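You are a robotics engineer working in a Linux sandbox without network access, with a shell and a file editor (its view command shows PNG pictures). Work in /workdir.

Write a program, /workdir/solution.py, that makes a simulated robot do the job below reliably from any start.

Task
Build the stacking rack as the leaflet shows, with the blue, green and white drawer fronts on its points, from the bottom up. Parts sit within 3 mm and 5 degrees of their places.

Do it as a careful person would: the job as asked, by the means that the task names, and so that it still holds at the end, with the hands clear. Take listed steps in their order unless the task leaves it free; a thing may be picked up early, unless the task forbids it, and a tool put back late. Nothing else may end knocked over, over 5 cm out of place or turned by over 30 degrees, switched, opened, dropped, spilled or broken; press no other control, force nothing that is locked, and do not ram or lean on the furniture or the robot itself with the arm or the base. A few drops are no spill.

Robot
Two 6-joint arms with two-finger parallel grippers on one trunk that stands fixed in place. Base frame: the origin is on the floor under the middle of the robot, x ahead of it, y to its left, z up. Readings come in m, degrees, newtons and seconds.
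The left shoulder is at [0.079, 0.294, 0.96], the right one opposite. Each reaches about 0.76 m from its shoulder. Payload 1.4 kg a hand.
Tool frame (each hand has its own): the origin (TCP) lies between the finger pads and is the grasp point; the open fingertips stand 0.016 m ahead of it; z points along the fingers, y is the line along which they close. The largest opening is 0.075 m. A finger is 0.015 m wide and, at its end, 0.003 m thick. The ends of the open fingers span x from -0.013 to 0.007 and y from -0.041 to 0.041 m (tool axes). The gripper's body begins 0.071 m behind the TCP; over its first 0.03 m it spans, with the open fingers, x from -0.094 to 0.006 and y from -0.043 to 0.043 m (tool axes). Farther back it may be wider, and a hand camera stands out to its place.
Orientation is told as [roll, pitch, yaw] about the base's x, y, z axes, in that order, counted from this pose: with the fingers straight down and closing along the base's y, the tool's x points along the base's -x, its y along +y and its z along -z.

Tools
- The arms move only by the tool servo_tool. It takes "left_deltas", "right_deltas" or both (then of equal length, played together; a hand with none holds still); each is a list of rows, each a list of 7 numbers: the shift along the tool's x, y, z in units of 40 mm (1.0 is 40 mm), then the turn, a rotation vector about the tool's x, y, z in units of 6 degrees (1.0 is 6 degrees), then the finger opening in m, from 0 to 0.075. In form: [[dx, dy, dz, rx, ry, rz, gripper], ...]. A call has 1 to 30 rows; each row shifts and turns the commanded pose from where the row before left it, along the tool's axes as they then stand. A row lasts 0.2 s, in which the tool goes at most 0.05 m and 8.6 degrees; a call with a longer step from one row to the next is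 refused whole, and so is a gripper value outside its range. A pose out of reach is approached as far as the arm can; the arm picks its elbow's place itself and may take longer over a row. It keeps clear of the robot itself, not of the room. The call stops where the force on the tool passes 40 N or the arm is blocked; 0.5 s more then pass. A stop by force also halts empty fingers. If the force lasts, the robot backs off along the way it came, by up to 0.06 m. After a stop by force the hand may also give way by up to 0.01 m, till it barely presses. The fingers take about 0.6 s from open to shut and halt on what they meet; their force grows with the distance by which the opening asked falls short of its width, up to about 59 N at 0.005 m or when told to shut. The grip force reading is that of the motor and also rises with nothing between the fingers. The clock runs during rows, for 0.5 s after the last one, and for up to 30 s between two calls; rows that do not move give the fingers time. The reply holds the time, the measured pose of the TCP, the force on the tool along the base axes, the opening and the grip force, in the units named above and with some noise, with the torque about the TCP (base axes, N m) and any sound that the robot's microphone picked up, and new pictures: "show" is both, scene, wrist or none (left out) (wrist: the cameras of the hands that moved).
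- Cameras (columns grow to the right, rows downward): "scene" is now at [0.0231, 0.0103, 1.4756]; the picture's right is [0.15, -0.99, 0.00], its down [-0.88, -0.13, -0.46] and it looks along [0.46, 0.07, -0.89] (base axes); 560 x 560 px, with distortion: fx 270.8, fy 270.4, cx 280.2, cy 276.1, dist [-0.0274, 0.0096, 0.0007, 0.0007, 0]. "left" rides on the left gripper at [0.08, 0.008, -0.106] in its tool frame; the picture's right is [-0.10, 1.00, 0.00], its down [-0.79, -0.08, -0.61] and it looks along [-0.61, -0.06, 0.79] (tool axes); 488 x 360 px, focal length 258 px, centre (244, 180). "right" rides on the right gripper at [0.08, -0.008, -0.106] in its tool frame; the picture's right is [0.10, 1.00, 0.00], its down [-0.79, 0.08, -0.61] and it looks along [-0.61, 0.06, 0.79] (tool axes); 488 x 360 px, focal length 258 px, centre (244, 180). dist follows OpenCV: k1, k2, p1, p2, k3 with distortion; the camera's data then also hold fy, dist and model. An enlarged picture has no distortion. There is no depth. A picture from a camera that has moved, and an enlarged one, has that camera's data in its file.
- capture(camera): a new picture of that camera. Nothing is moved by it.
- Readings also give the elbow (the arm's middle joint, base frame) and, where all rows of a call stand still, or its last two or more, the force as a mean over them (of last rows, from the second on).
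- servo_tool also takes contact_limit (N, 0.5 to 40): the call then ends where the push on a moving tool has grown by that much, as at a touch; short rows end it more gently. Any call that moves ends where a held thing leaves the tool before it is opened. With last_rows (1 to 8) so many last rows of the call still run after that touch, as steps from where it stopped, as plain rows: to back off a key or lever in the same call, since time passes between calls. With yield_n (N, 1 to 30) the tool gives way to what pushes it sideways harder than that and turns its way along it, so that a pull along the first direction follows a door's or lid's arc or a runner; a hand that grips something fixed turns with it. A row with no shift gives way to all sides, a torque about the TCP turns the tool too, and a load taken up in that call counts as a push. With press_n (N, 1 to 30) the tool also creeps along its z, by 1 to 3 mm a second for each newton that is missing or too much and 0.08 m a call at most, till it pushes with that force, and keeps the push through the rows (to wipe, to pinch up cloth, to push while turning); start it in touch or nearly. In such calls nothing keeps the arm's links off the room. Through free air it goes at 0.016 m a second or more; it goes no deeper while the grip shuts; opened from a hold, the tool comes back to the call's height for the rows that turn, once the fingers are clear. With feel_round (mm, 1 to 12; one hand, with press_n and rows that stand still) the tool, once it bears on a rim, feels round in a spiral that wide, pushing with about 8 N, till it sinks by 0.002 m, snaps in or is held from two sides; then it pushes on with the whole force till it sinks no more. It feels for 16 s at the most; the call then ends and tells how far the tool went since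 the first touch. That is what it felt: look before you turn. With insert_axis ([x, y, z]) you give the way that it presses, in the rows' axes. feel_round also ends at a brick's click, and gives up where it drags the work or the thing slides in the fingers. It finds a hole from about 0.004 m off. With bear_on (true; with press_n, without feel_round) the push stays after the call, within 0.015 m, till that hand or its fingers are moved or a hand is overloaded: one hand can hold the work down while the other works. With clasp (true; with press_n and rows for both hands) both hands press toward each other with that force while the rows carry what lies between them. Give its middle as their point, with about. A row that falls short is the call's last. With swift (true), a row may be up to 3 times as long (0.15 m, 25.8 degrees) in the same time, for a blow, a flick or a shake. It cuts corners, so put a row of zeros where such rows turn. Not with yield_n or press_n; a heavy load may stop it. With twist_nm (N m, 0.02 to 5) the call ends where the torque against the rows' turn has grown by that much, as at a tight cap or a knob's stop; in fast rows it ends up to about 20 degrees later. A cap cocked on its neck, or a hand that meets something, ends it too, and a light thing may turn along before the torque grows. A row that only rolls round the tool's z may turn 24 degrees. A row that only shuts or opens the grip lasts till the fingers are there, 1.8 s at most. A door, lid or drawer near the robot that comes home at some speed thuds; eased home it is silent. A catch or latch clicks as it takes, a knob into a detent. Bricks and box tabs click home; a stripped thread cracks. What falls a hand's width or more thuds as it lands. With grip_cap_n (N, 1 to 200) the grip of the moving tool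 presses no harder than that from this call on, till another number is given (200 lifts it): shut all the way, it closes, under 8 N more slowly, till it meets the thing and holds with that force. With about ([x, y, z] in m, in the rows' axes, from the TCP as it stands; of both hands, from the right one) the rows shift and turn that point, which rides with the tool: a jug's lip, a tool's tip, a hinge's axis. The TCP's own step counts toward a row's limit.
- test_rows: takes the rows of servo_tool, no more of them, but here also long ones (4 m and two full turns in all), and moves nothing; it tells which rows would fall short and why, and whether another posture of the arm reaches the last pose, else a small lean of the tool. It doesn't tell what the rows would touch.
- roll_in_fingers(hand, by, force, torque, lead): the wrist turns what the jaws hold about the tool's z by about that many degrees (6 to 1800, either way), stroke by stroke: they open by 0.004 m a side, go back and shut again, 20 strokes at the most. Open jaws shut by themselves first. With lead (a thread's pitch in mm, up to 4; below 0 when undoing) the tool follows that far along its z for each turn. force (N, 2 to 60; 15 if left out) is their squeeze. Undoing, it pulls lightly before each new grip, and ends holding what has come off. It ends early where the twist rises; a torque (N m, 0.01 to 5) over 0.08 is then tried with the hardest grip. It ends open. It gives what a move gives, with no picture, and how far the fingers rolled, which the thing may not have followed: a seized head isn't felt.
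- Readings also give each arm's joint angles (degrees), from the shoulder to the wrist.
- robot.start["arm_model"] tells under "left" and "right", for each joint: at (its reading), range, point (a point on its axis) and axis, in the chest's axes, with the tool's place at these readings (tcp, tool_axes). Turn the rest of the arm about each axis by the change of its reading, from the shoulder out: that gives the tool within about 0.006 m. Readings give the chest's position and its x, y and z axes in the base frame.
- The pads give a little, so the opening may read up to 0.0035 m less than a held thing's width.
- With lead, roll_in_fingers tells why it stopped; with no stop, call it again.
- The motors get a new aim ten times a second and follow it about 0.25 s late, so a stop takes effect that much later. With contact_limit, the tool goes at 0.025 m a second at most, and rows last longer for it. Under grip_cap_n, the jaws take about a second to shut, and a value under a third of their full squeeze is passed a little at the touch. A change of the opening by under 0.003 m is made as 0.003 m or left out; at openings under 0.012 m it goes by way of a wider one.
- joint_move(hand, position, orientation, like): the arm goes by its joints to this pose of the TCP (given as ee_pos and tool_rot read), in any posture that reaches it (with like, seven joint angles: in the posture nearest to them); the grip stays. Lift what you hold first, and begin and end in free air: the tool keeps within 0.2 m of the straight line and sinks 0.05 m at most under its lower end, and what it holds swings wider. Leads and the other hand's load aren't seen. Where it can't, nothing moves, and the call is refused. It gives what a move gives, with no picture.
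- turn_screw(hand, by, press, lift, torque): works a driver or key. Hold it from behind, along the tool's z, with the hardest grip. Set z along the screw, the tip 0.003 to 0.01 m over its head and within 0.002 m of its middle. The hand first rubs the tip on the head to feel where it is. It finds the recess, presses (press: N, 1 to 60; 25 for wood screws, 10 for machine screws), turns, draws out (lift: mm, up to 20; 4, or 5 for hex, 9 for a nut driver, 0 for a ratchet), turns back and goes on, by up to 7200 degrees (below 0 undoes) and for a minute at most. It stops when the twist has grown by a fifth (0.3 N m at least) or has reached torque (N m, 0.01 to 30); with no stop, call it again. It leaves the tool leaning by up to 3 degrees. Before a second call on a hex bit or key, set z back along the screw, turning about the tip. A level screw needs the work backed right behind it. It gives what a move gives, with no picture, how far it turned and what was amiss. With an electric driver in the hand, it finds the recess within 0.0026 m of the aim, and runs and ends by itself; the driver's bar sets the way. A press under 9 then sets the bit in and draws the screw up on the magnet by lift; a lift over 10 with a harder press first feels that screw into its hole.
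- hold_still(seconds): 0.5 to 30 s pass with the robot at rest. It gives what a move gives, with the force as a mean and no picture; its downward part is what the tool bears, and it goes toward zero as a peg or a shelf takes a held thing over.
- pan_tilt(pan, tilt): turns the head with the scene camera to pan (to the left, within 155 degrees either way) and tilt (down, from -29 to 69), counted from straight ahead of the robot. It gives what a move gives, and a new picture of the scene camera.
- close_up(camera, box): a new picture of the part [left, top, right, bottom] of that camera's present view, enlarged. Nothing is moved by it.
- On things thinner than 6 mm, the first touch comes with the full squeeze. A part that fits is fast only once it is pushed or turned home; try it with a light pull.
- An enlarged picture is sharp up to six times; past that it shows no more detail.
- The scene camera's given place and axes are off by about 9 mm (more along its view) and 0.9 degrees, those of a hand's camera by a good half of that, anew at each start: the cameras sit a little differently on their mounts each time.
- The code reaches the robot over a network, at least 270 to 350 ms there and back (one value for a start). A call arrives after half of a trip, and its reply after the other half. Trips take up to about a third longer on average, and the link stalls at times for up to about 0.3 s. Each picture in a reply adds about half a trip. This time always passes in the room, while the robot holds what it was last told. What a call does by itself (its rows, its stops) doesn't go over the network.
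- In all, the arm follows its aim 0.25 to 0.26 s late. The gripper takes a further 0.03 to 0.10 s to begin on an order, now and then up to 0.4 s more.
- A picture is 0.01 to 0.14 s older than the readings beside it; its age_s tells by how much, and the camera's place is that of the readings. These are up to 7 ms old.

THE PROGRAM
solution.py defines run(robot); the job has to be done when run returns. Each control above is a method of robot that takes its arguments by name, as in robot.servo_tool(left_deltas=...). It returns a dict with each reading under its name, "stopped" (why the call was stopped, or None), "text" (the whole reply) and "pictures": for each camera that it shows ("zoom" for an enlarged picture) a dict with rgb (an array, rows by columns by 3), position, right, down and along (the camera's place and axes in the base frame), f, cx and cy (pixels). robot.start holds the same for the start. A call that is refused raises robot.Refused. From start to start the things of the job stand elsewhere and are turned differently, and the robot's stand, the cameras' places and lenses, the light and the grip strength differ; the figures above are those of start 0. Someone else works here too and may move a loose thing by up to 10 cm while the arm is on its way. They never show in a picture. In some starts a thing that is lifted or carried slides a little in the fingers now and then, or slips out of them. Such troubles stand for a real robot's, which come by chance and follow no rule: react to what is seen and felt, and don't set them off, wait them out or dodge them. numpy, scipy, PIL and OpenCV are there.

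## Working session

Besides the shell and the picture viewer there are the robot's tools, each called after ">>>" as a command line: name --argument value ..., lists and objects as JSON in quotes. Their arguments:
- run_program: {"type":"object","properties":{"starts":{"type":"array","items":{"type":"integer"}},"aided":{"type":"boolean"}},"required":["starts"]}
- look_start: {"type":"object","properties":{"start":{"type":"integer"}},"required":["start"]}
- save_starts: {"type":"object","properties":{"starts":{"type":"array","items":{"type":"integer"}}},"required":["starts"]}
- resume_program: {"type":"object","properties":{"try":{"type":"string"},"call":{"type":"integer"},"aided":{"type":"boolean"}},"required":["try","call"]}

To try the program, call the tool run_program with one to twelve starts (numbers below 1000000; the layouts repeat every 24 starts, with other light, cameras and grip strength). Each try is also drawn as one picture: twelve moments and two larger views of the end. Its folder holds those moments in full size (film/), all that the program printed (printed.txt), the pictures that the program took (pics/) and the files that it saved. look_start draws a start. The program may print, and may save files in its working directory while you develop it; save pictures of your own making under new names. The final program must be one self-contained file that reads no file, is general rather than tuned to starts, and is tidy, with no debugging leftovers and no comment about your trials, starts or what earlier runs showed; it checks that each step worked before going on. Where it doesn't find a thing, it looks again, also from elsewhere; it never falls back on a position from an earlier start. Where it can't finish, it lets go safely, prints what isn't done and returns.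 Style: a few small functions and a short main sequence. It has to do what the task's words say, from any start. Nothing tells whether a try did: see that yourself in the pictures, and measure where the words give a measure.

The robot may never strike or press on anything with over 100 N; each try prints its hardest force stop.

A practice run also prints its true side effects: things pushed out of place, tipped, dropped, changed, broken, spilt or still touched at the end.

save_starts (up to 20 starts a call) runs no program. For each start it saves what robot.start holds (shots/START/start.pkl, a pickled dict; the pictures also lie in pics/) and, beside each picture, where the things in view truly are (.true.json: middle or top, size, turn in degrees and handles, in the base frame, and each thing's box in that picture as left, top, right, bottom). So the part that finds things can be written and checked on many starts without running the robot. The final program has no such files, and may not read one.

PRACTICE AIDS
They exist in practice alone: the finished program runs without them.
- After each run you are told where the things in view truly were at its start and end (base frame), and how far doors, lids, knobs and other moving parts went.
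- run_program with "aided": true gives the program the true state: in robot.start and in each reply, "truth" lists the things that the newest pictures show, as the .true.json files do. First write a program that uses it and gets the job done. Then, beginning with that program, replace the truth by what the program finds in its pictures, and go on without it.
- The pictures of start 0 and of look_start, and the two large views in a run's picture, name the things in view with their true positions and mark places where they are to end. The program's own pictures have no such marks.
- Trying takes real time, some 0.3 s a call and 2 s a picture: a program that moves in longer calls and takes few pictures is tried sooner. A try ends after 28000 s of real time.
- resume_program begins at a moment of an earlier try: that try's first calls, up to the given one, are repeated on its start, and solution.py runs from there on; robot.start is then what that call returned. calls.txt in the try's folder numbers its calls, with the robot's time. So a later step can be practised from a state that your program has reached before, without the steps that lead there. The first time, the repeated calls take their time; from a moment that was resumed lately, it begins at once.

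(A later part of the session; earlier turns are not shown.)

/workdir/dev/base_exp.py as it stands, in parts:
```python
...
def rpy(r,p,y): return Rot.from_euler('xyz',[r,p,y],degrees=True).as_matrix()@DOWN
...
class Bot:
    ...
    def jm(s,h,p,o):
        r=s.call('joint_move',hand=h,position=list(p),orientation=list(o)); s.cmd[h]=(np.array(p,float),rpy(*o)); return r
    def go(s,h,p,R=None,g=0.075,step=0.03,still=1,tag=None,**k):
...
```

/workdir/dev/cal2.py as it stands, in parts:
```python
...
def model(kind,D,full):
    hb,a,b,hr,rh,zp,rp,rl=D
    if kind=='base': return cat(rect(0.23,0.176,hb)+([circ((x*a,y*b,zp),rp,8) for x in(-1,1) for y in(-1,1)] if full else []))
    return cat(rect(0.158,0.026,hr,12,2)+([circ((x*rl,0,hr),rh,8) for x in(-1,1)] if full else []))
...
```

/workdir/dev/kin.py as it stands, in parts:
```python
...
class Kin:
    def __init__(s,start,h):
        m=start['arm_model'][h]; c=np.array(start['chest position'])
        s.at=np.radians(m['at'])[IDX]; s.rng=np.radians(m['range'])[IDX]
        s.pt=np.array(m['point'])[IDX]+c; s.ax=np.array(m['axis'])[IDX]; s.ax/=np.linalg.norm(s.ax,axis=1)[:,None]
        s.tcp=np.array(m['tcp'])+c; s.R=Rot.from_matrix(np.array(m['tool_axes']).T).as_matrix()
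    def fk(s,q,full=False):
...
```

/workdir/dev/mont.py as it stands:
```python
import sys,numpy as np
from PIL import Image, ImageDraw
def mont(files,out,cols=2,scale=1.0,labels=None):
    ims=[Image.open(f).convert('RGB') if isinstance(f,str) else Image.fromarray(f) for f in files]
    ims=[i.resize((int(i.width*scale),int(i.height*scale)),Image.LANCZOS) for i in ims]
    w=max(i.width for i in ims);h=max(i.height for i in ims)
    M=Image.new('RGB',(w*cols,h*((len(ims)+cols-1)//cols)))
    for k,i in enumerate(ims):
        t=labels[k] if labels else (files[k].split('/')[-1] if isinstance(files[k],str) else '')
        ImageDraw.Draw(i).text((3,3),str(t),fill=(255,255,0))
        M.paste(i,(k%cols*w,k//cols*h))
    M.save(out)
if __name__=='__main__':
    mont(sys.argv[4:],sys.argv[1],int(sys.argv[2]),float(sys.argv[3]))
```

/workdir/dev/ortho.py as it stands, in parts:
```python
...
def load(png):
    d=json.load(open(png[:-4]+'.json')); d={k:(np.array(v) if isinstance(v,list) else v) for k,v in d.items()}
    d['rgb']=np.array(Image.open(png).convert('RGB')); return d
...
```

```bash
cd /workdir/dev; python3 ortho.py; ls ../runs/004_start0/pics ../runs/005_start0/pics ../runs/003_start0/pics | head -80
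```

```text
../runs/003_start0/pics:
000_left.json
000_left.png
000_right.json
000_right.png
000_scene.json
000_scene.png

../runs/004_start0/pics:
000_left.json
000_left.png
000_right.json
000_right.png
000_scene.json
000_scene.png
003_scene.json
003_scene.png
004_zoom.json
004_zoom.png
005_zoom.json
005_zoom.png
006_zoom.json
006_zoom.png
007_zoom.json
007_zoom.png
008_zoom.json
008_zoom.png

../runs/005_start0/pics:
000_left.json
000_left.png
000_right.json
000_right.png
000_scene.json
000_scene.png
003_scene.json
003_scene.png
004_zoom.json
004_zoom.png
005_zoom.json
005_zoom.png
006_zoom.json
006_zoom.png
007_zoom.json
007_zoom.png
009_left.json
009_left.png
013_left.json
013_left.png
059_left.json
059_left.png
061_zoom.json
061_zoom.png
062_left.json
062_left.png
063_zoom.json
063_zoom.png
066_left.json
066_left.png
067_zoom.json
067_zoom.png
```

View /workdir/v/a.png

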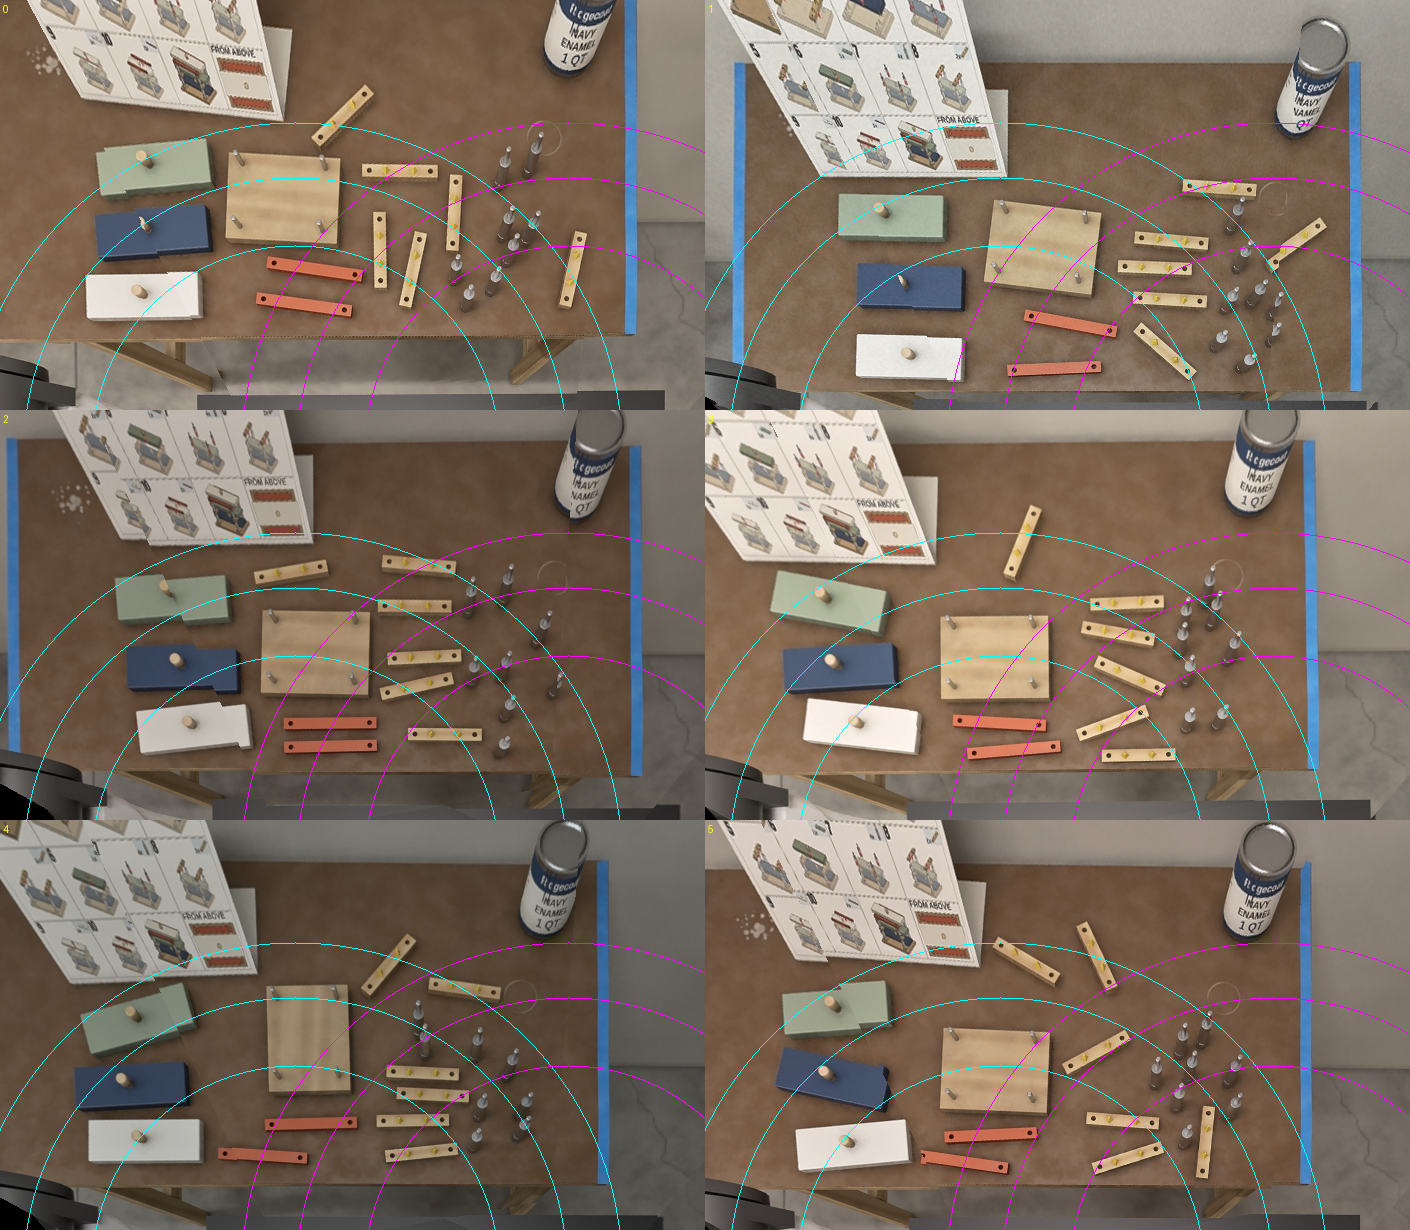

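View /workdir/v/b.png

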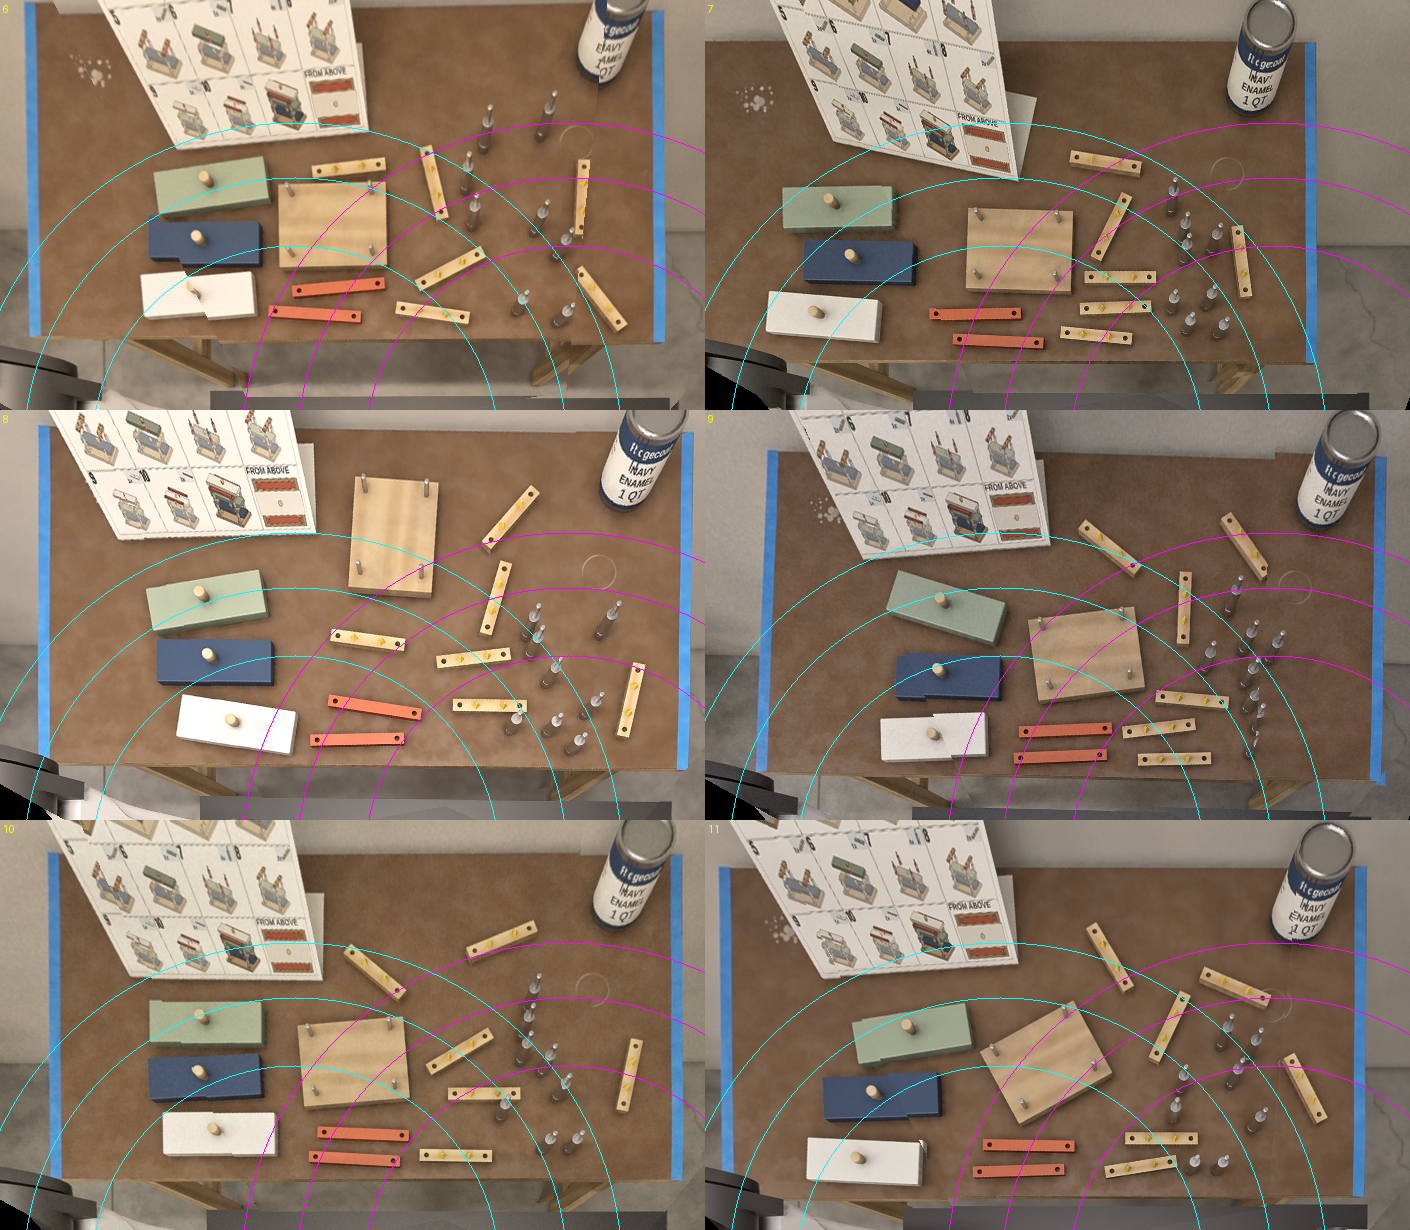

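```bash
cd /workdir; cat runs/006_start33/pics/008_zoom.json; echo; cat runs/006_start33/pics/007_scene.json; echo; cat runs/008_start2/pics/027_zoom.json; echo; cat runs/008_start2/pics/026_left.json; echo; python3 -c "
from PIL import Image
import glob
for f in ['runs/006_start33/pics/008_zoom.png','runs/008_start2/pics/027_zoom.png','runs/004_start0/pics/005_zoom.png','runs/004_start0/pics/006_zoom.png']: print(f,Image.open(f).size)"; python3 dev/mont.py v/a.png 3 1 runs/006_start33/pics/008_zoom.png runs/008_start2/pics/027_zoom.png runs/008_start2/pics/026_left.png runs/008_start2/pics/022_left.png runs/008_start2/pics/013_left.png runs/005_start0/pics/062_left.png; tail -12 runs/006_start33/solution.py
```

```text
{"position": [0.026, -0.0335, 1.485], "right": [-0.4213, -0.9069, 0.0], "down": [-0.7436, 0.3454, -0.5725], "along": [0.5192, -0.2412, -0.8199], "f": 644.6, "cx": 280.7, "cy": 271.1, "age_s": 0.022}
{"position": [0.026, -0.0334, 1.485], "right": [-0.4212, -0.907, 0.0], "down": [-0.7436, 0.3453, -0.5725], "along": [0.5193, -0.2411, -0.8199], "f": 279.4, "cx": 280.2, "cy": 276.1, "fy": 278.9, "dist": [-0.0274, 0.0096, 0.0007, 0.0007, 0], "model": "radial", "age_s": 0.036}
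{"position": [0.2351, 0.0282, 0.9297], "right": [0.8609, 0.5059, 0.0548], "down": [0.1093, -0.289, 0.9511], "along": [0.497, -0.8128, -0.3041], "f": 515.8, "cx": 329.2, "cy": 360.0, "age_s": 0.048}
{"position": [0.2351, 0.0281, 0.9298], "right": [0.8611, 0.5055, 0.0556], "down": [0.1086, -0.2895, 0.951], "along": [0.4967, -0.8129, -0.3042], "f": 257.9, "cx": 244.0, "cy": 180.0, "age_s": 0.043}
runs/006_start33/pics/008_zoom.png (560, 560)
runs/008_start2/pics/027_zoom.png (488, 360)
runs/004_start0/pics/005_zoom.png (560, 560)
runs/004_start0/pics/006_zoom.png (560, 560)
        rows+=[[0,0,0,0,0,0,g]]*still
        while rows:
            r=s.call('servo_tool',tag=tag,**{h+'_deltas':[[float(x) for x in w] for w in rows[:30]]},**k); rows=rows[30:]
        s.cmd[h]=(p,R); pm,Rm=s.pose(h)
        print(s.n,tag,'cmd',p.round(4),'err mm',((pm-p)*1000).round(1),'deg',np.degrees(Rot.from_matrix(Rm@R.T).as_rotvec()).round(1),'F',r[h+'_force'],'w',r[h+'_grip_width'],r['stopped'])
        return r
def run(robot):
    b=Bot(robot)
    b.jm('left',[0.06,0.62,1.0],[0,-10,90]); b.jm('right',[0.06,-0.62,1.0],[0,-10,-90])
    for pan,tilt in ((45,50),(10,55),(-25,55)):
        b.call('pan_tilt',pan=pan,tilt=tilt)
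        b.call('close_up',camera='scene',box=[160,160,400,400])
```

View /workdir/v/a.png

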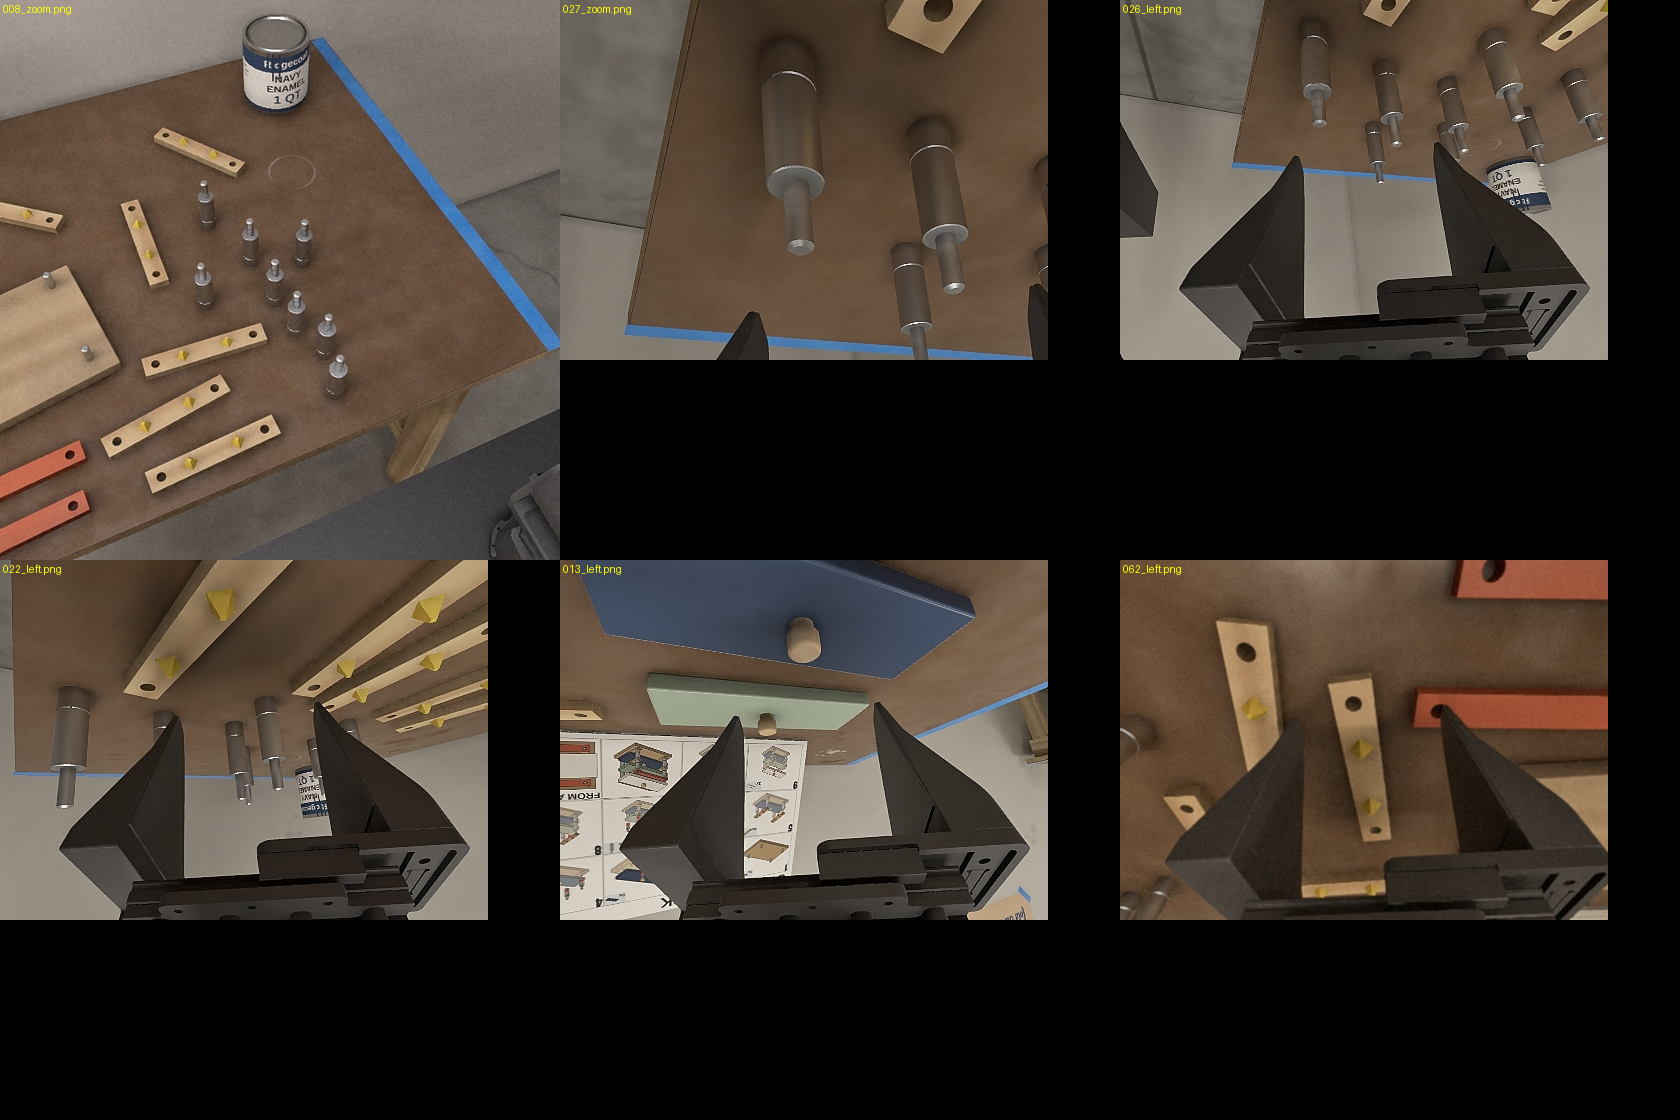

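```bash
cd /workdir; cat dev/base_exp.py > solution.py; cat >> solution.py <<'E'
def run(robot):
    b=Bot(robot)
    base=[t for t in robot.start['truth'] if t['name']=='rack base'][0]
    x,y,_=base['centre']
    b.jm('right',[0.06,-0.62,1.0],[0,-10,-90])
    b.go('left',[x-0.03,y+0.04,0.88],rpy(0,-20,0),g=0.0)
    b.go('left',[x-0.03,y+0.04,0.80],g=0.0)
    b.go('left',[x-0.03,y+0.04,0.765],g=0.0,step=0.005)
    b.go('left',[x+0.08,y+0.04,0.765],g=0.0,step=0.01,show='both')
    b.go('left',[x+0.06,y+0.04,0.90],g=0.0,show='both')
E
(for i in $(seq 1 30); do top -b -n1 | head -15; sleep 3; done > /tmp/top.txt 2>&1 &) ; echo
```

```text
(no output)
```

>>> run_program --starts '[1,7]' --aided true

```text
start 1: the program ran to its end; ended at 16 s after 6 calls; force stops 0; side effects: none; picture: runs/009_start1/film.png
truly, at the start (base frame, m): rack base middle [0.511, 0.203, 0.764], turned -97.0 degrees; pointed rail middle [0.293, -0.057, 0.751], turned 139.0 degrees; pointed rail middle [0.404, -0.068, 0.751], turned -3.0 degrees; blue slab front middle [0.429, 0.494, 0.761], turned -91.0 degrees; rack post middle [0.303, -0.165, 0.785], turned -85.0 degrees; rack post middle [0.386, -0.187, 0.785], turned -84.0 degrees; rack post middle [0.559, -0.199, 0.785], turned -91.0 degrees; rack post middle [0.475, -0.213, 0.785], turned -57.0 degrees; pointed rail middle [0.522, -0.346, 0.751], turned 36.0 degrees; pointed rail middle [0.473, -0.036, 0.751], turned -2.0 degrees; green slab front middle [0.579, 0.534, 0.761], turned -91.0 degrees; rack post middle [0.259, -0.22, 0.785], turned -106.0 degrees; rack post middle [0.314, -0.286, 0.785], turned -72.0 degrees; rack post middle [0.373, -0.289, 0.785], turned -110.0 degrees; rack post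 middle [0.4, -0.242, 0.785], turned -75.0 degrees; pointed rail middle [0.531, -0.071, 0.751], turned 175.0 degrees
truly, at the end (base frame, m): rack base middle [0.516, 0.203, 0.764], turned -98.0 degrees; pointed rail middle [0.293, -0.057, 0.751], turned 139.0 degrees; pointed rail middle [0.404, -0.068, 0.751], turned -3.0 degrees; blue slab front middle [0.429, 0.494, 0.761], turned -91.0 degrees; rack post middle [0.303, -0.165, 0.785], turned -85.0 degrees; rack post middle [0.386, -0.187, 0.785], turned -84.0 degrees; rack post middle [0.559, -0.199, 0.785], turned -91.0 degrees; rack post middle [0.475, -0.213, 0.785], turned -57.0 degrees; pointed rail middle [0.522, -0.346, 0.751], turned 36.0 degrees; pointed rail middle [0.473, -0.036, 0.751], turned -2.0 degrees; green slab front middle [0.579, 0.534, 0.761], turned -91.0 degrees; rack post middle [0.259, -0.22, 0.785], turned -106.0 degrees; rack post middle [0.314, -0.286, 0.785], turned -72.0 degrees; rack post middle [0.373, -0.289, 0.785], turned -110.0 degrees; rack post middle [0.4, -0.242, 0.785], turned -75.0 degrees; pointed rail middle [0.531, -0.071, 0.751], turned 175.0 degrees
2 None cmd [0.481 0.243 0.88 ] err mm [-0.4 -0.4  1.5] deg [ 0.3 -0.3  0.1] F [-2.0, 0.3, -1.2] w 0.0 None
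3 None cmd [0.481 0.243 0.8  ] err mm [ 0.7 -0.   2.3] deg [ 0.3 -0.5  0. ] F [1.4, -0.1, 1.3] w 0.0 None
4 None cmd [0.481 0.243 0.765] err mm [ 1.5 -0.2 14.2] deg [ 0.3 -0.5  0. ] F [-1.1, -1.1, 6.6] w 0.0 None
5 None cmd [0.591 0.243 0.765] err mm [-14.1  -3.1  13.9] deg [-0.1  2.9 -0.5] F [-11.8, 1.8, 7.9] w 0.0 None
6 None cmd [0.571 0.243 0.9  ] err mm [-1.2 -1.4 -4.6] deg [-0.3  0.5 -0.3] F [-0.3, 0.1, -0.8] w 0.0 None

start 7: the program ran to its end; ended at 15 s after 6 calls; force stops 0; side effects: none; picture: runs/009_start7/film.png
truly, at the start (base frame, m): rack base middle [0.498, 0.26, 0.764], turned 88.0 degrees; pointed rail middle [0.313, 0.093, 0.751], turned -5.0 degrees; pointed rail middle [0.375, 0.05, 0.751], turned 2.0 degrees; blue slab front middle [0.472, 0.613, 0.761], turned -91.0 degrees; rack post middle [0.325, -0.106, 0.785], turned -80.0 degrees; rack post middle [0.371, -0.072, 0.785], turned -82.0 degrees; rack post middle [0.482, -0.1, 0.785], turned -104.0 degrees; rack post middle [0.524, -0.096, 0.785], turned -80.0 degrees; pointed rail middle [0.442, 0.04, 0.751], turned 0.0 degrees; pointed rail middle [0.477, -0.228, 0.751], turned 97.0 degrees; green slab front middle [0.591, 0.658, 0.761], turned -89.0 degrees; rack post middle [0.38, -0.15, 0.785], turned -98.0 degrees; rack post middle [0.316, -0.174, 0.785], turned -101.0 degrees; rack post middle [0.592, -0.072, 0.785], turned -103.0 degrees; rack post middle [0.502, -0.161, 0.785], turned -106.0 degrees; pointed rail middle [0.554, 0.059, 0.751], turned -116.0 degrees
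truly, at the end (base frame, m): rack base middle [0.507, 0.26, 0.764], turned 86.0 degrees; pointed rail middle [0.313, 0.093, 0.751], turned -5.0 degrees; pointed rail middle [0.375, 0.05, 0.751], turned 2.0 degrees; blue slab front middle [0.472, 0.613, 0.761], turned -91.0 degrees; rack post middle [0.325, -0.106, 0.785], turned -80.0 degrees; rack post middle [0.371, -0.072, 0.785], turned -82.0 degrees; rack post middle [0.482, -0.1, 0.785], turned -104.0 degrees; rack post middle [0.524, -0.096, 0.785], turned -80.0 degrees; pointed rail middle [0.442, 0.04, 0.751], turned 0.0 degrees; pointed rail middle [0.477, -0.228, 0.751], turned 97.0 degrees; green slab front middle [0.591, 0.658, 0.761], turned -89.0 degrees; rack post middle [0.38, -0.15, 0.785], turned -98.0 degrees; rack post middle [0.316, -0.174, 0.785], turned -101.0 degrees; rack post middle [0.592, -0.072, 0.785], turned -103.0 degrees; rack post middle [0.502, -0.161, 0.785], turned -106.0 degrees; pointed rail middle [0.554, 0.059, 0.751], turned -116.0 degrees
2 None cmd [0.468 0.3   0.88 ] err mm [-2.2 -0.6 -0.7] deg [0.1 0.3 0.3] F [-2.4, -0.7, -0.2] w 0.0 None
3 None cmd [0.468 0.3   0.8  ] err mm [ 0.8 -1.1  1.4] deg [ 0.1 -0.2  0.2] F [0.7, 0.0, 1.0] w 0.0 None
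4 None cmd [0.468 0.3   0.765] err mm [ 1.1 -0.6 12.5] deg [ 0.1 -0.2  0.2] F [-1.7, 0.2, 6.4] w 0.0 None
5 None cmd [0.578 0.3   0.765] err mm [-25.7  -0.4  11.8] deg [0.1 5.5 0.1] F [-6.2, -0.5, 7.0] w 0.0 None
6 None cmd [0.558 0.3   0.9  ] err mm [-0.1 -0.3 -5.2] deg [0.1 0.5 0. ] F [-1.9, 0.2, -0.8] w 0.0 None
```

```bash
cd /workdir; grep -A8 "PID" /tmp/top.txt | grep -v "PID\|^--" | sort -k9 -n -r | head -5; cat dev/base_exp.py > solution.py; cat >> solution.py <<'E'
def run(robot):
    b=Bot(robot)
    base=[t for t in robot.start['truth'] if t['name']=='rack base'][0]
    x,y,_=base['centre']
    b.jm('right',[0.06,-0.62,1.0],[0,-10,-90])
    y+=0.045
    b.go('left',[x-0.12,y,0.88],rpy(0,-20,0),g=0.0)
    b.go('left',[x-0.12,y,0.80],g=0.0)
    b.go('left',[x-0.12,y,0.762],g=0.0,step=0.005)
    b.go('left',[x-0.05,y,0.762],g=0.0,step=0.01)
    b.go('left',[x+0.02,y,0.762],g=0.0,step=0.01,show='both')
    b.go('left',[x-0.02,y,0.90],g=0.0,show='both')
E
```

```text
 1862 agent     20   0   27940  13848   8212 R  19.6   0.3   0:00.04 python3.13
 1859 agent     20   0   19352  15528   8748 R  19.6   0.4   0:00.04 python3.13
    1 root      10 -10   66832  14388   9996 S   9.8   0.4   0:08.33 process_a+
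  439 root      20   0   40664  23592   5544 S   5.0   0.6   0:04.10 python3.13
  439 root      20   0   40664  23592   5544 S   5.0   0.6   0:04.06 python3.13
```

>>> run_program --starts '[1]' --aided true

```text
start 1: the program ran to its end; ended at 17 s after 7 calls; force stops 0; side effects: none; picture: runs/010_start1/film.png
truly, at the start (base frame, m): rack base middle [0.511, 0.203, 0.764], turned -97.0 degrees; pointed rail middle [0.293, -0.057, 0.751], turned 139.0 degrees; pointed rail middle [0.404, -0.068, 0.751], turned -3.0 degrees; blue slab front middle [0.429, 0.494, 0.761], turned -91.0 degrees; rack post middle [0.303, -0.165, 0.785], turned -85.0 degrees; rack post middle [0.386, -0.187, 0.785], turned -84.0 degrees; rack post middle [0.559, -0.199, 0.785], turned -91.0 degrees; rack post middle [0.475, -0.213, 0.785], turned -57.0 degrees; pointed rail middle [0.522, -0.346, 0.751], turned 36.0 degrees; pointed rail middle [0.473, -0.036, 0.751], turned -2.0 degrees; green slab front middle [0.579, 0.534, 0.761], turned -91.0 degrees; rack post middle [0.259, -0.22, 0.785], turned -106.0 degrees; rack post middle [0.314, -0.286, 0.785], turned -72.0 degrees; rack post middle [0.373, -0.289, 0.785], turned -110.0 degrees; rack post middle [0.4, -0.242, 0.785], turned -75.0 degrees; pointed rail middle [0.531, -0.071, 0.751], turned 175.0 degrees
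truly, at the end (base frame, m): rack base middle [0.582, 0.176, 0.764], turned -119.0 degrees; pointed rail middle [0.293, -0.057, 0.751], turned 139.0 degrees; pointed rail middle [0.404, -0.068, 0.751], turned -3.0 degrees; blue slab front middle [0.429, 0.494, 0.761], turned -91.0 degrees; rack post middle [0.303, -0.165, 0.785], turned -85.0 degrees; rack post middle [0.386, -0.187, 0.785], turned -84.0 degrees; rack post middle [0.559, -0.199, 0.785], turned -91.0 degrees; rack post middle [0.475, -0.213, 0.785], turned -57.0 degrees; pointed rail middle [0.522, -0.346, 0.751], turned 36.0 degrees; pointed rail middle [0.473, -0.036, 0.751], turned -2.0 degrees; green slab front middle [0.579, 0.534, 0.761], turned -91.0 degrees; rack post middle [0.259, -0.22, 0.785], turned -106.0 degrees; rack post middle [0.314, -0.286, 0.785], turned -72.0 degrees; rack post middle [0.373, -0.289, 0.785], turned -110.0 degrees; rack post middle [0.4, -0.242, 0.785], turned -75.0 degrees; pointed rail middle [0.531, -0.071, 0.751], turned 175.0 degrees
2 None cmd [0.391 0.248 0.88 ] err mm [ 0.  -0.2  1.3] deg [ 0.1 -0.1  0.1] F [0.3, 0.0, 1.2] w 0.0 None
3 None cmd [0.391 0.248 0.8  ] err mm [ 0.3 -0.1  1.1] deg [ 0.  -0.3  0.1] F [0.6, -0.2, 1.4] w 0.0 None
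4 None cmd [0.391 0.248 0.762] err mm [ 0.6 -0.8  0.7] deg [ 0.  -0.2  0. ] F [0.3, -1.2, -0.2] w 0.0 None
5 None cmd [0.461 0.248 0.762] err mm [-45.8   0.7   1.1] deg [ 0.7  9.6 -0.6] F [-9.0, 0.8, 9.6] w 0.0 None
6 None cmd [0.531 0.248 0.762] err mm [-24.1   1.9   1.3] deg [ 0.7  4.9 -0.2] F [-4.8, 1.5, 4.0] w 0.0 None
7 None cmd [0.491 0.248 0.9  ] err mm [-1.3 -0.3 -2.8] deg [0.  0.3 0. ] F [-3.1, 0.7, -0.3] w 0.0 None
```

```bash
mkdir -p /workdir/src; cd /workdir; cat > src/a_geometry.py <<'E'
"""Builds the stacking rack: rails, drawer fronts, posts and ties, in the leaflet's order.

One Kalman filter holds the poses of the parts, the cameras' places and the arms' errors, and is
fed by matching the parts' edges in the pictures. A planner picks grips, resting places and paths
that are in reach and clear of everything, and each move is checked by sight.
"""
import itertools

import cv2
import numpy as np
from scipy.ndimage import gaussian_filter1d
from scipy.spatial.transform import Rotation

cv2.setNumThreads(1)
MM, DEG = 0.001, np.pi / 180
X, Y, Z = np.eye(3)


class Trouble(Exception):
    """A step did not work."""


# ---------------------------------------------------------------- poses

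def shift(x=0.0, y=0.0, z=0.0):
    x, y, z = np.broadcast_arrays(x, y, z)
    pose = np.tile(np.eye(4), x.shape + (1, 1))
    pose[..., 0, 3], pose[..., 1, 3], pose[..., 2, 3] = x, y, z
    return pose


def turn(axis, angle):
    """Rotation about the x (0), y (1) or z (2) axis."""
    i, j = (axis + 1) % 3, (axis + 2) % 3
    pose = np.tile(np.eye(4), np.shape(angle) + (1, 1))
    pose[..., i, i] = pose[..., j, j] = np.cos(angle)
    pose[..., j, i] = np.sin(angle)
    pose[..., i, j] = -pose[..., j, i]
    return pose


def from_step(step):
    """The pose that a shift and a rotation vector stand for."""
    pose = shift(*step[:3])
    pose[:3, :3] = Rotation.from_rotvec(np.array(step[3:])).as_matrix()
    return pose


def to_step(pose):
    return np.r_[pose[:3, 3], Rotation.from_matrix(pose[:3, :3]).as_rotvec()]


def invert(pose):
    return np.linalg.inv(pose)


def apply(pose, points):
    return points @ np.swapaxes(pose[..., :3, :3], -1, -2) + pose[..., None, :3, 3]


def adjoint(pose):
    """Carries a small motion from the pose's own axes to its parent's."""
    out = np.zeros((6, 6))
    out[:3, :3] = out[3:, 3:] = pose[:3, :3]
    out[:3, 3:] = np.cross(pose[:3, 3], pose[:3, :3].T).T
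    return out


def norm(vectors):
    return np.sqrt(np.einsum('...i,...i', vectors, vectors))


def unit(vectors):
    return vectors / np.maximum(norm(vectors), 1e-12)[..., None]


def spread(x, y, z, rx, ry, rz):
    """Covariance of a pose, from deviations in mm and degrees."""
    return np.diag(np.r_[np.array([x, y, z]) * MM, np.array([rx, ry, rz]) * DEG] ** 2)


# ---------------------------------------------------------------- kinematics

class Linkage:
    """An arm's ideal geometry: base turn, three pitch joints, side tilt and roll."""

    def __init__(self, model, chest):
        hub, shoulder, _, elbow, wrist, side, _ = np.array(model['point']) + chest
        axes, at = np.array(model['axis']), np.array(model['at']) * DEG
        self.hub = np.r_[hub[:2], shoulder[2]]
        self.neck = norm(shoulder - self.hub)
        self.upper, self.fore = norm(elbow - shoulder), norm(wrist - elbow)
        self.bend = at[3] - np.arccos(unit(elbow - shoulder) @ unit(wrist - elbow))
        centre = side - axes[5] * (axes[5] @ (side - wrist))
        self.drop = norm(centre - wrist)
        self.hand = np.array(model['tool_axes']) @ (np.array(model['tcp']) + chest - centre)
        ranges = np.array(model['range'])[[0, 1, 3, 4, 5, 6]] * DEG
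        ranges[0], ranges[2, 0], ranges[4] = (-2.0, 2.0), self.bend, ranges[4] - np.pi / 2
        self.low, self.high = ranges.T

    def frames(self, q):
        """The six joints' frames and the tool's, for any array of joint angles."""
        q = np.moveaxis(q, -1, 0)
        return list(itertools.accumulate([
            shift(*self.hub) @ turn(2, q[0]), shift(self.neck) @ turn(1, q[1]),
            shift(z=self.upper) @ turn(1, q[2] - self.bend), shift(z=self.fore) @ turn(1, q[3] + self.bend),
            shift(z=self.drop) @ turn(0, q[4]), turn(2, q[5]), shift(*self.hand)], np.matmul))

    def forward(self, q):
        return self.frames(q)[-1]

    def screws(self, q):
        """The motion of the tool that each joint causes, one column a joint."""
        return np.array([adjoint(f)[:, 3 + a] for f, a in zip(self.frames(q), (2, 1, 1, 1, 0, 2))]).T

    def inverse(self, pose):
        """Joint angles with the elbow up; a pose too far away gives a straight elbow."""
        rot = pose[..., :3, :3]
        x, y, z = np.moveaxis(pose[..., :3, 3] - rot @ self.hand - self.hub, -1, 0)
        heading = np.arctan2(y, x)
        c, s = np.cos(heading), np.sin(heading)
        across = c[..., None] * rot[..., 1, :] - s[..., None] * rot[..., 0, :]
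        pitch = np.arctan2(c * rot[..., 0, 2] + s * rot[..., 1, 2], rot[..., 2, 2]) % (2 * np.pi)
        out, up = np.hypot(x, y) - self.neck - self.drop * np.sin(pitch), z - self.drop * np.cos(pitch)
        elbow = np.arccos(np.clip((out ** 2 + up ** 2 - self.upper ** 2 - self.fore ** 2)
                                  / (2 * self.upper * self.fore), -1, 1))
        lean = np.arctan2(out, up) - np.arctan2(self.fore * np.sin(elbow), self.upper + self.fore * np.cos(elbow))
        return np.stack([heading, lean, elbow + self.bend, pitch - lean - elbow - self.bend,
                         np.arcsin(np.clip(-across[..., 2], -1, 1)), np.arctan2(across[..., 0], across[..., 1])], -1)
E
cat > dev/stiff.py <<'E'
import sys,json,pickle,glob
exec(open('/workdir/src/a_geometry.py').read())
np.set_printoptions(precision=3,suppress=True,linewidth=170)
DOWN=np.diag([-1.,1,-1])
def T(p,rpy):
    t=shift(*p);t[:3,:3]=Rotation.from_euler('xyz',rpy,degrees=True).as_matrix()@DOWN;return t
for s in (0,1,2):
    st=pickle.load(open(f'/workdir/shots/{s}/start.pkl','rb'))
    for h in('left','right'):
        K=Linkage(st['arm_model'][h],np.array(st['chest position']))
        print(K.hub,np.array([K.neck,K.upper,K.fore,K.drop])*1e3,K.bend/DEG,K.hand*1e3,K.inverse(T(st[h+'_ee_pos'],st[h+'_tool_rot']))/DEG,st[h+'_joint angles'])
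for run,s in (('009_start1',1),('010_start1',1),('009_start7',7),('007_start2',2),('007_start7',7)):
    st=pickle.load(open(f'/workdir/shots/{s}/start.pkl','rb'));K=Linkage(st['arm_model']['left'],np.array(st['chest position']))
    aim=T(st['left_ee_pos'],st['left_tool_rot']);A=[];B=[];E=[]
    for l in map(json.loads,open(f'/workdir/runs/{run}/log.jsonl')):
        if l['name']=='joint_move' and l['args']['hand']=='left': aim=T(l['args']['position'],l['args']['orientation'])
        if 'left_deltas' not in l['args']: continue
        for r in l['args']['left_deltas']: aim=aim@from_step(np.r_[np.array(r[:3])*.04,np.array(r[3:6])*6*DEG])
        r=l['r'];t=T(r['left_ee_pos'],r['left_tool_rot']);q=K.inverse(t);F=np.array(r['left_force'])
        tau=K.screws(q).T@np.r_[F,np.array(r['left_wrist_torque'])+np.cross(t[:3,3],F)]
        A.append(K.inverse(aim)-q);B.append(-tau);E.append(q/DEG-np.array(r['left_joint angles'])[[0,1,3,4,5,6]]*[-1,1,1,1,1,-1]+[0,0,0,0,90,0])
    A=np.array(A);B=np.array(B)
    print(run,'K',(A*B).sum(0)/(A*A).sum(0),'corr',np.array([np.corrcoef(A[:,j],B[:,j])[0,1] for j in range(6)]),'lag sd',A.std(0)/DEG,'mean',A.mean(0)/DEG,'q err',np.abs(E).max(0))
E
python3 dev/stiff.py
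```

```text
[0.06 0.3  0.96] [ 19.986 264.035 252.209  73.999] 13.74589118297377 [ 44.009   0.056 166.257] [-17.857  15.955  90.354  73.436  -0.187 -17.857] [17.8, 15.9, 0.0, 90.4, 73.4, 90.2, 17.9]
[ 0.06 -0.3   0.96] [ 19.996 264.038 252.23   73.998] 13.742047826520555 [ 43.966   0.041 166.306] [-25.222   5.58   91.656  82.377   0.592 -25.023] [-25.2, 5.6, 0.0, 91.7, 82.3, 90.6, -25.0]
[0.06 0.3  0.96] [ 19.953 263.991 252.27   74.051] 13.771668022437465 [ 44.008  -0.036 166.251] [-42.813  14.657  84.606  80.517  -0.204 -42.812] [42.8, 14.7, 0.0, 84.6, 80.5, 90.1, 42.8]
[ 0.06 -0.3   0.96] [ 20.026 263.998 252.25   73.976] 13.76658275804945 [ 44.013  -0.037 166.294] [10.225  5.881 89.891 84.273 -0.313 10.325] [10.3, 5.9, 0.0, 89.9, 84.3, 89.7, 10.3]
[0.06 0.3  0.96] [ 20.045 264.038 252.257  73.997] 13.729110224118973 [ 43.989  -0.087 166.293] [-12.12    7.811  92.822  79.507  -0.175 -12.12 ] [12.1, 7.8, 0.0, 92.9, 79.5, 90.2, 12.1]
[ 0.06 -0.3   0.96] [ 19.962 263.992 252.329  74.006] 13.752041813751022 [ 44.011   0.017 166.218] [-24.462   5.403 103.81   70.459   0.729 -24.265] [-24.4, 5.4, 0.0, 103.7, 70.5, 90.7, -24.3]
009_start1 K [-6.423 58.502 47.038 30.381 -3.394 12.027] corr [-0.448  0.908  0.227  0.884 -0.273  0.474] lag sd [0.107 0.86  0.35  1.993 0.395 0.097] mean [ 0.18   0.859 -0.072 -1.222  0.063  0.012] q err [0.041 0.114 0.225 0.093 6.233 0.098]
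010_start1 K [12.051 56.239 73.837 12.406  3.617  1.293] corr [0.277 0.921 0.898 0.916 0.184 0.782] lag sd [0.186 0.558 0.504 3.789 0.256 0.08 ] mean [ 0.177  0.496 -0.457 -2.422 -0.024  0.088] q err [0.053 0.045 0.159 0.088 6.668 0.052]
009_start7 K [20.666 58.657 89.428 13.268 -7.348  3.9  ] corr [-0.205  0.954  0.852  0.861 -0.113  0.974] lag sd [0.051 1.008 0.36  2.778 0.052 0.132] mean [ 0.128  0.675  0.007 -1.863  0.195  0.272] q err [0.07  0.112 0.054 0.047 0.458 0.112]
007_start2 K [ 10.77  -22.967  37.768 -27.698  -3.626   5.111] corr [ 0.027 -0.389  0.473 -0.323 -0.042  0.206] lag sd [0.187 0.439 0.516 0.351 0.247 0.285] mean [-0.095  0.255 -0.498  0.412 -0.167 -0.262] q err [ 0.097  0.142  0.253  0.138 57.444  0.131]
007_start7 K [ 11.633 -20.966  37.519 -26.843  -1.614   3.996] corr [ 0.118 -0.331  0.461 -0.375 -0.065  0.218] lag sd [0.208 0.432 0.39  0.315 0.224 0.237] mean [-0.105  0.233 -0.477  0.425 -0.119 -0.198] q err [ 0.101  0.158  0.203  0.206 57.547  0.112]
```

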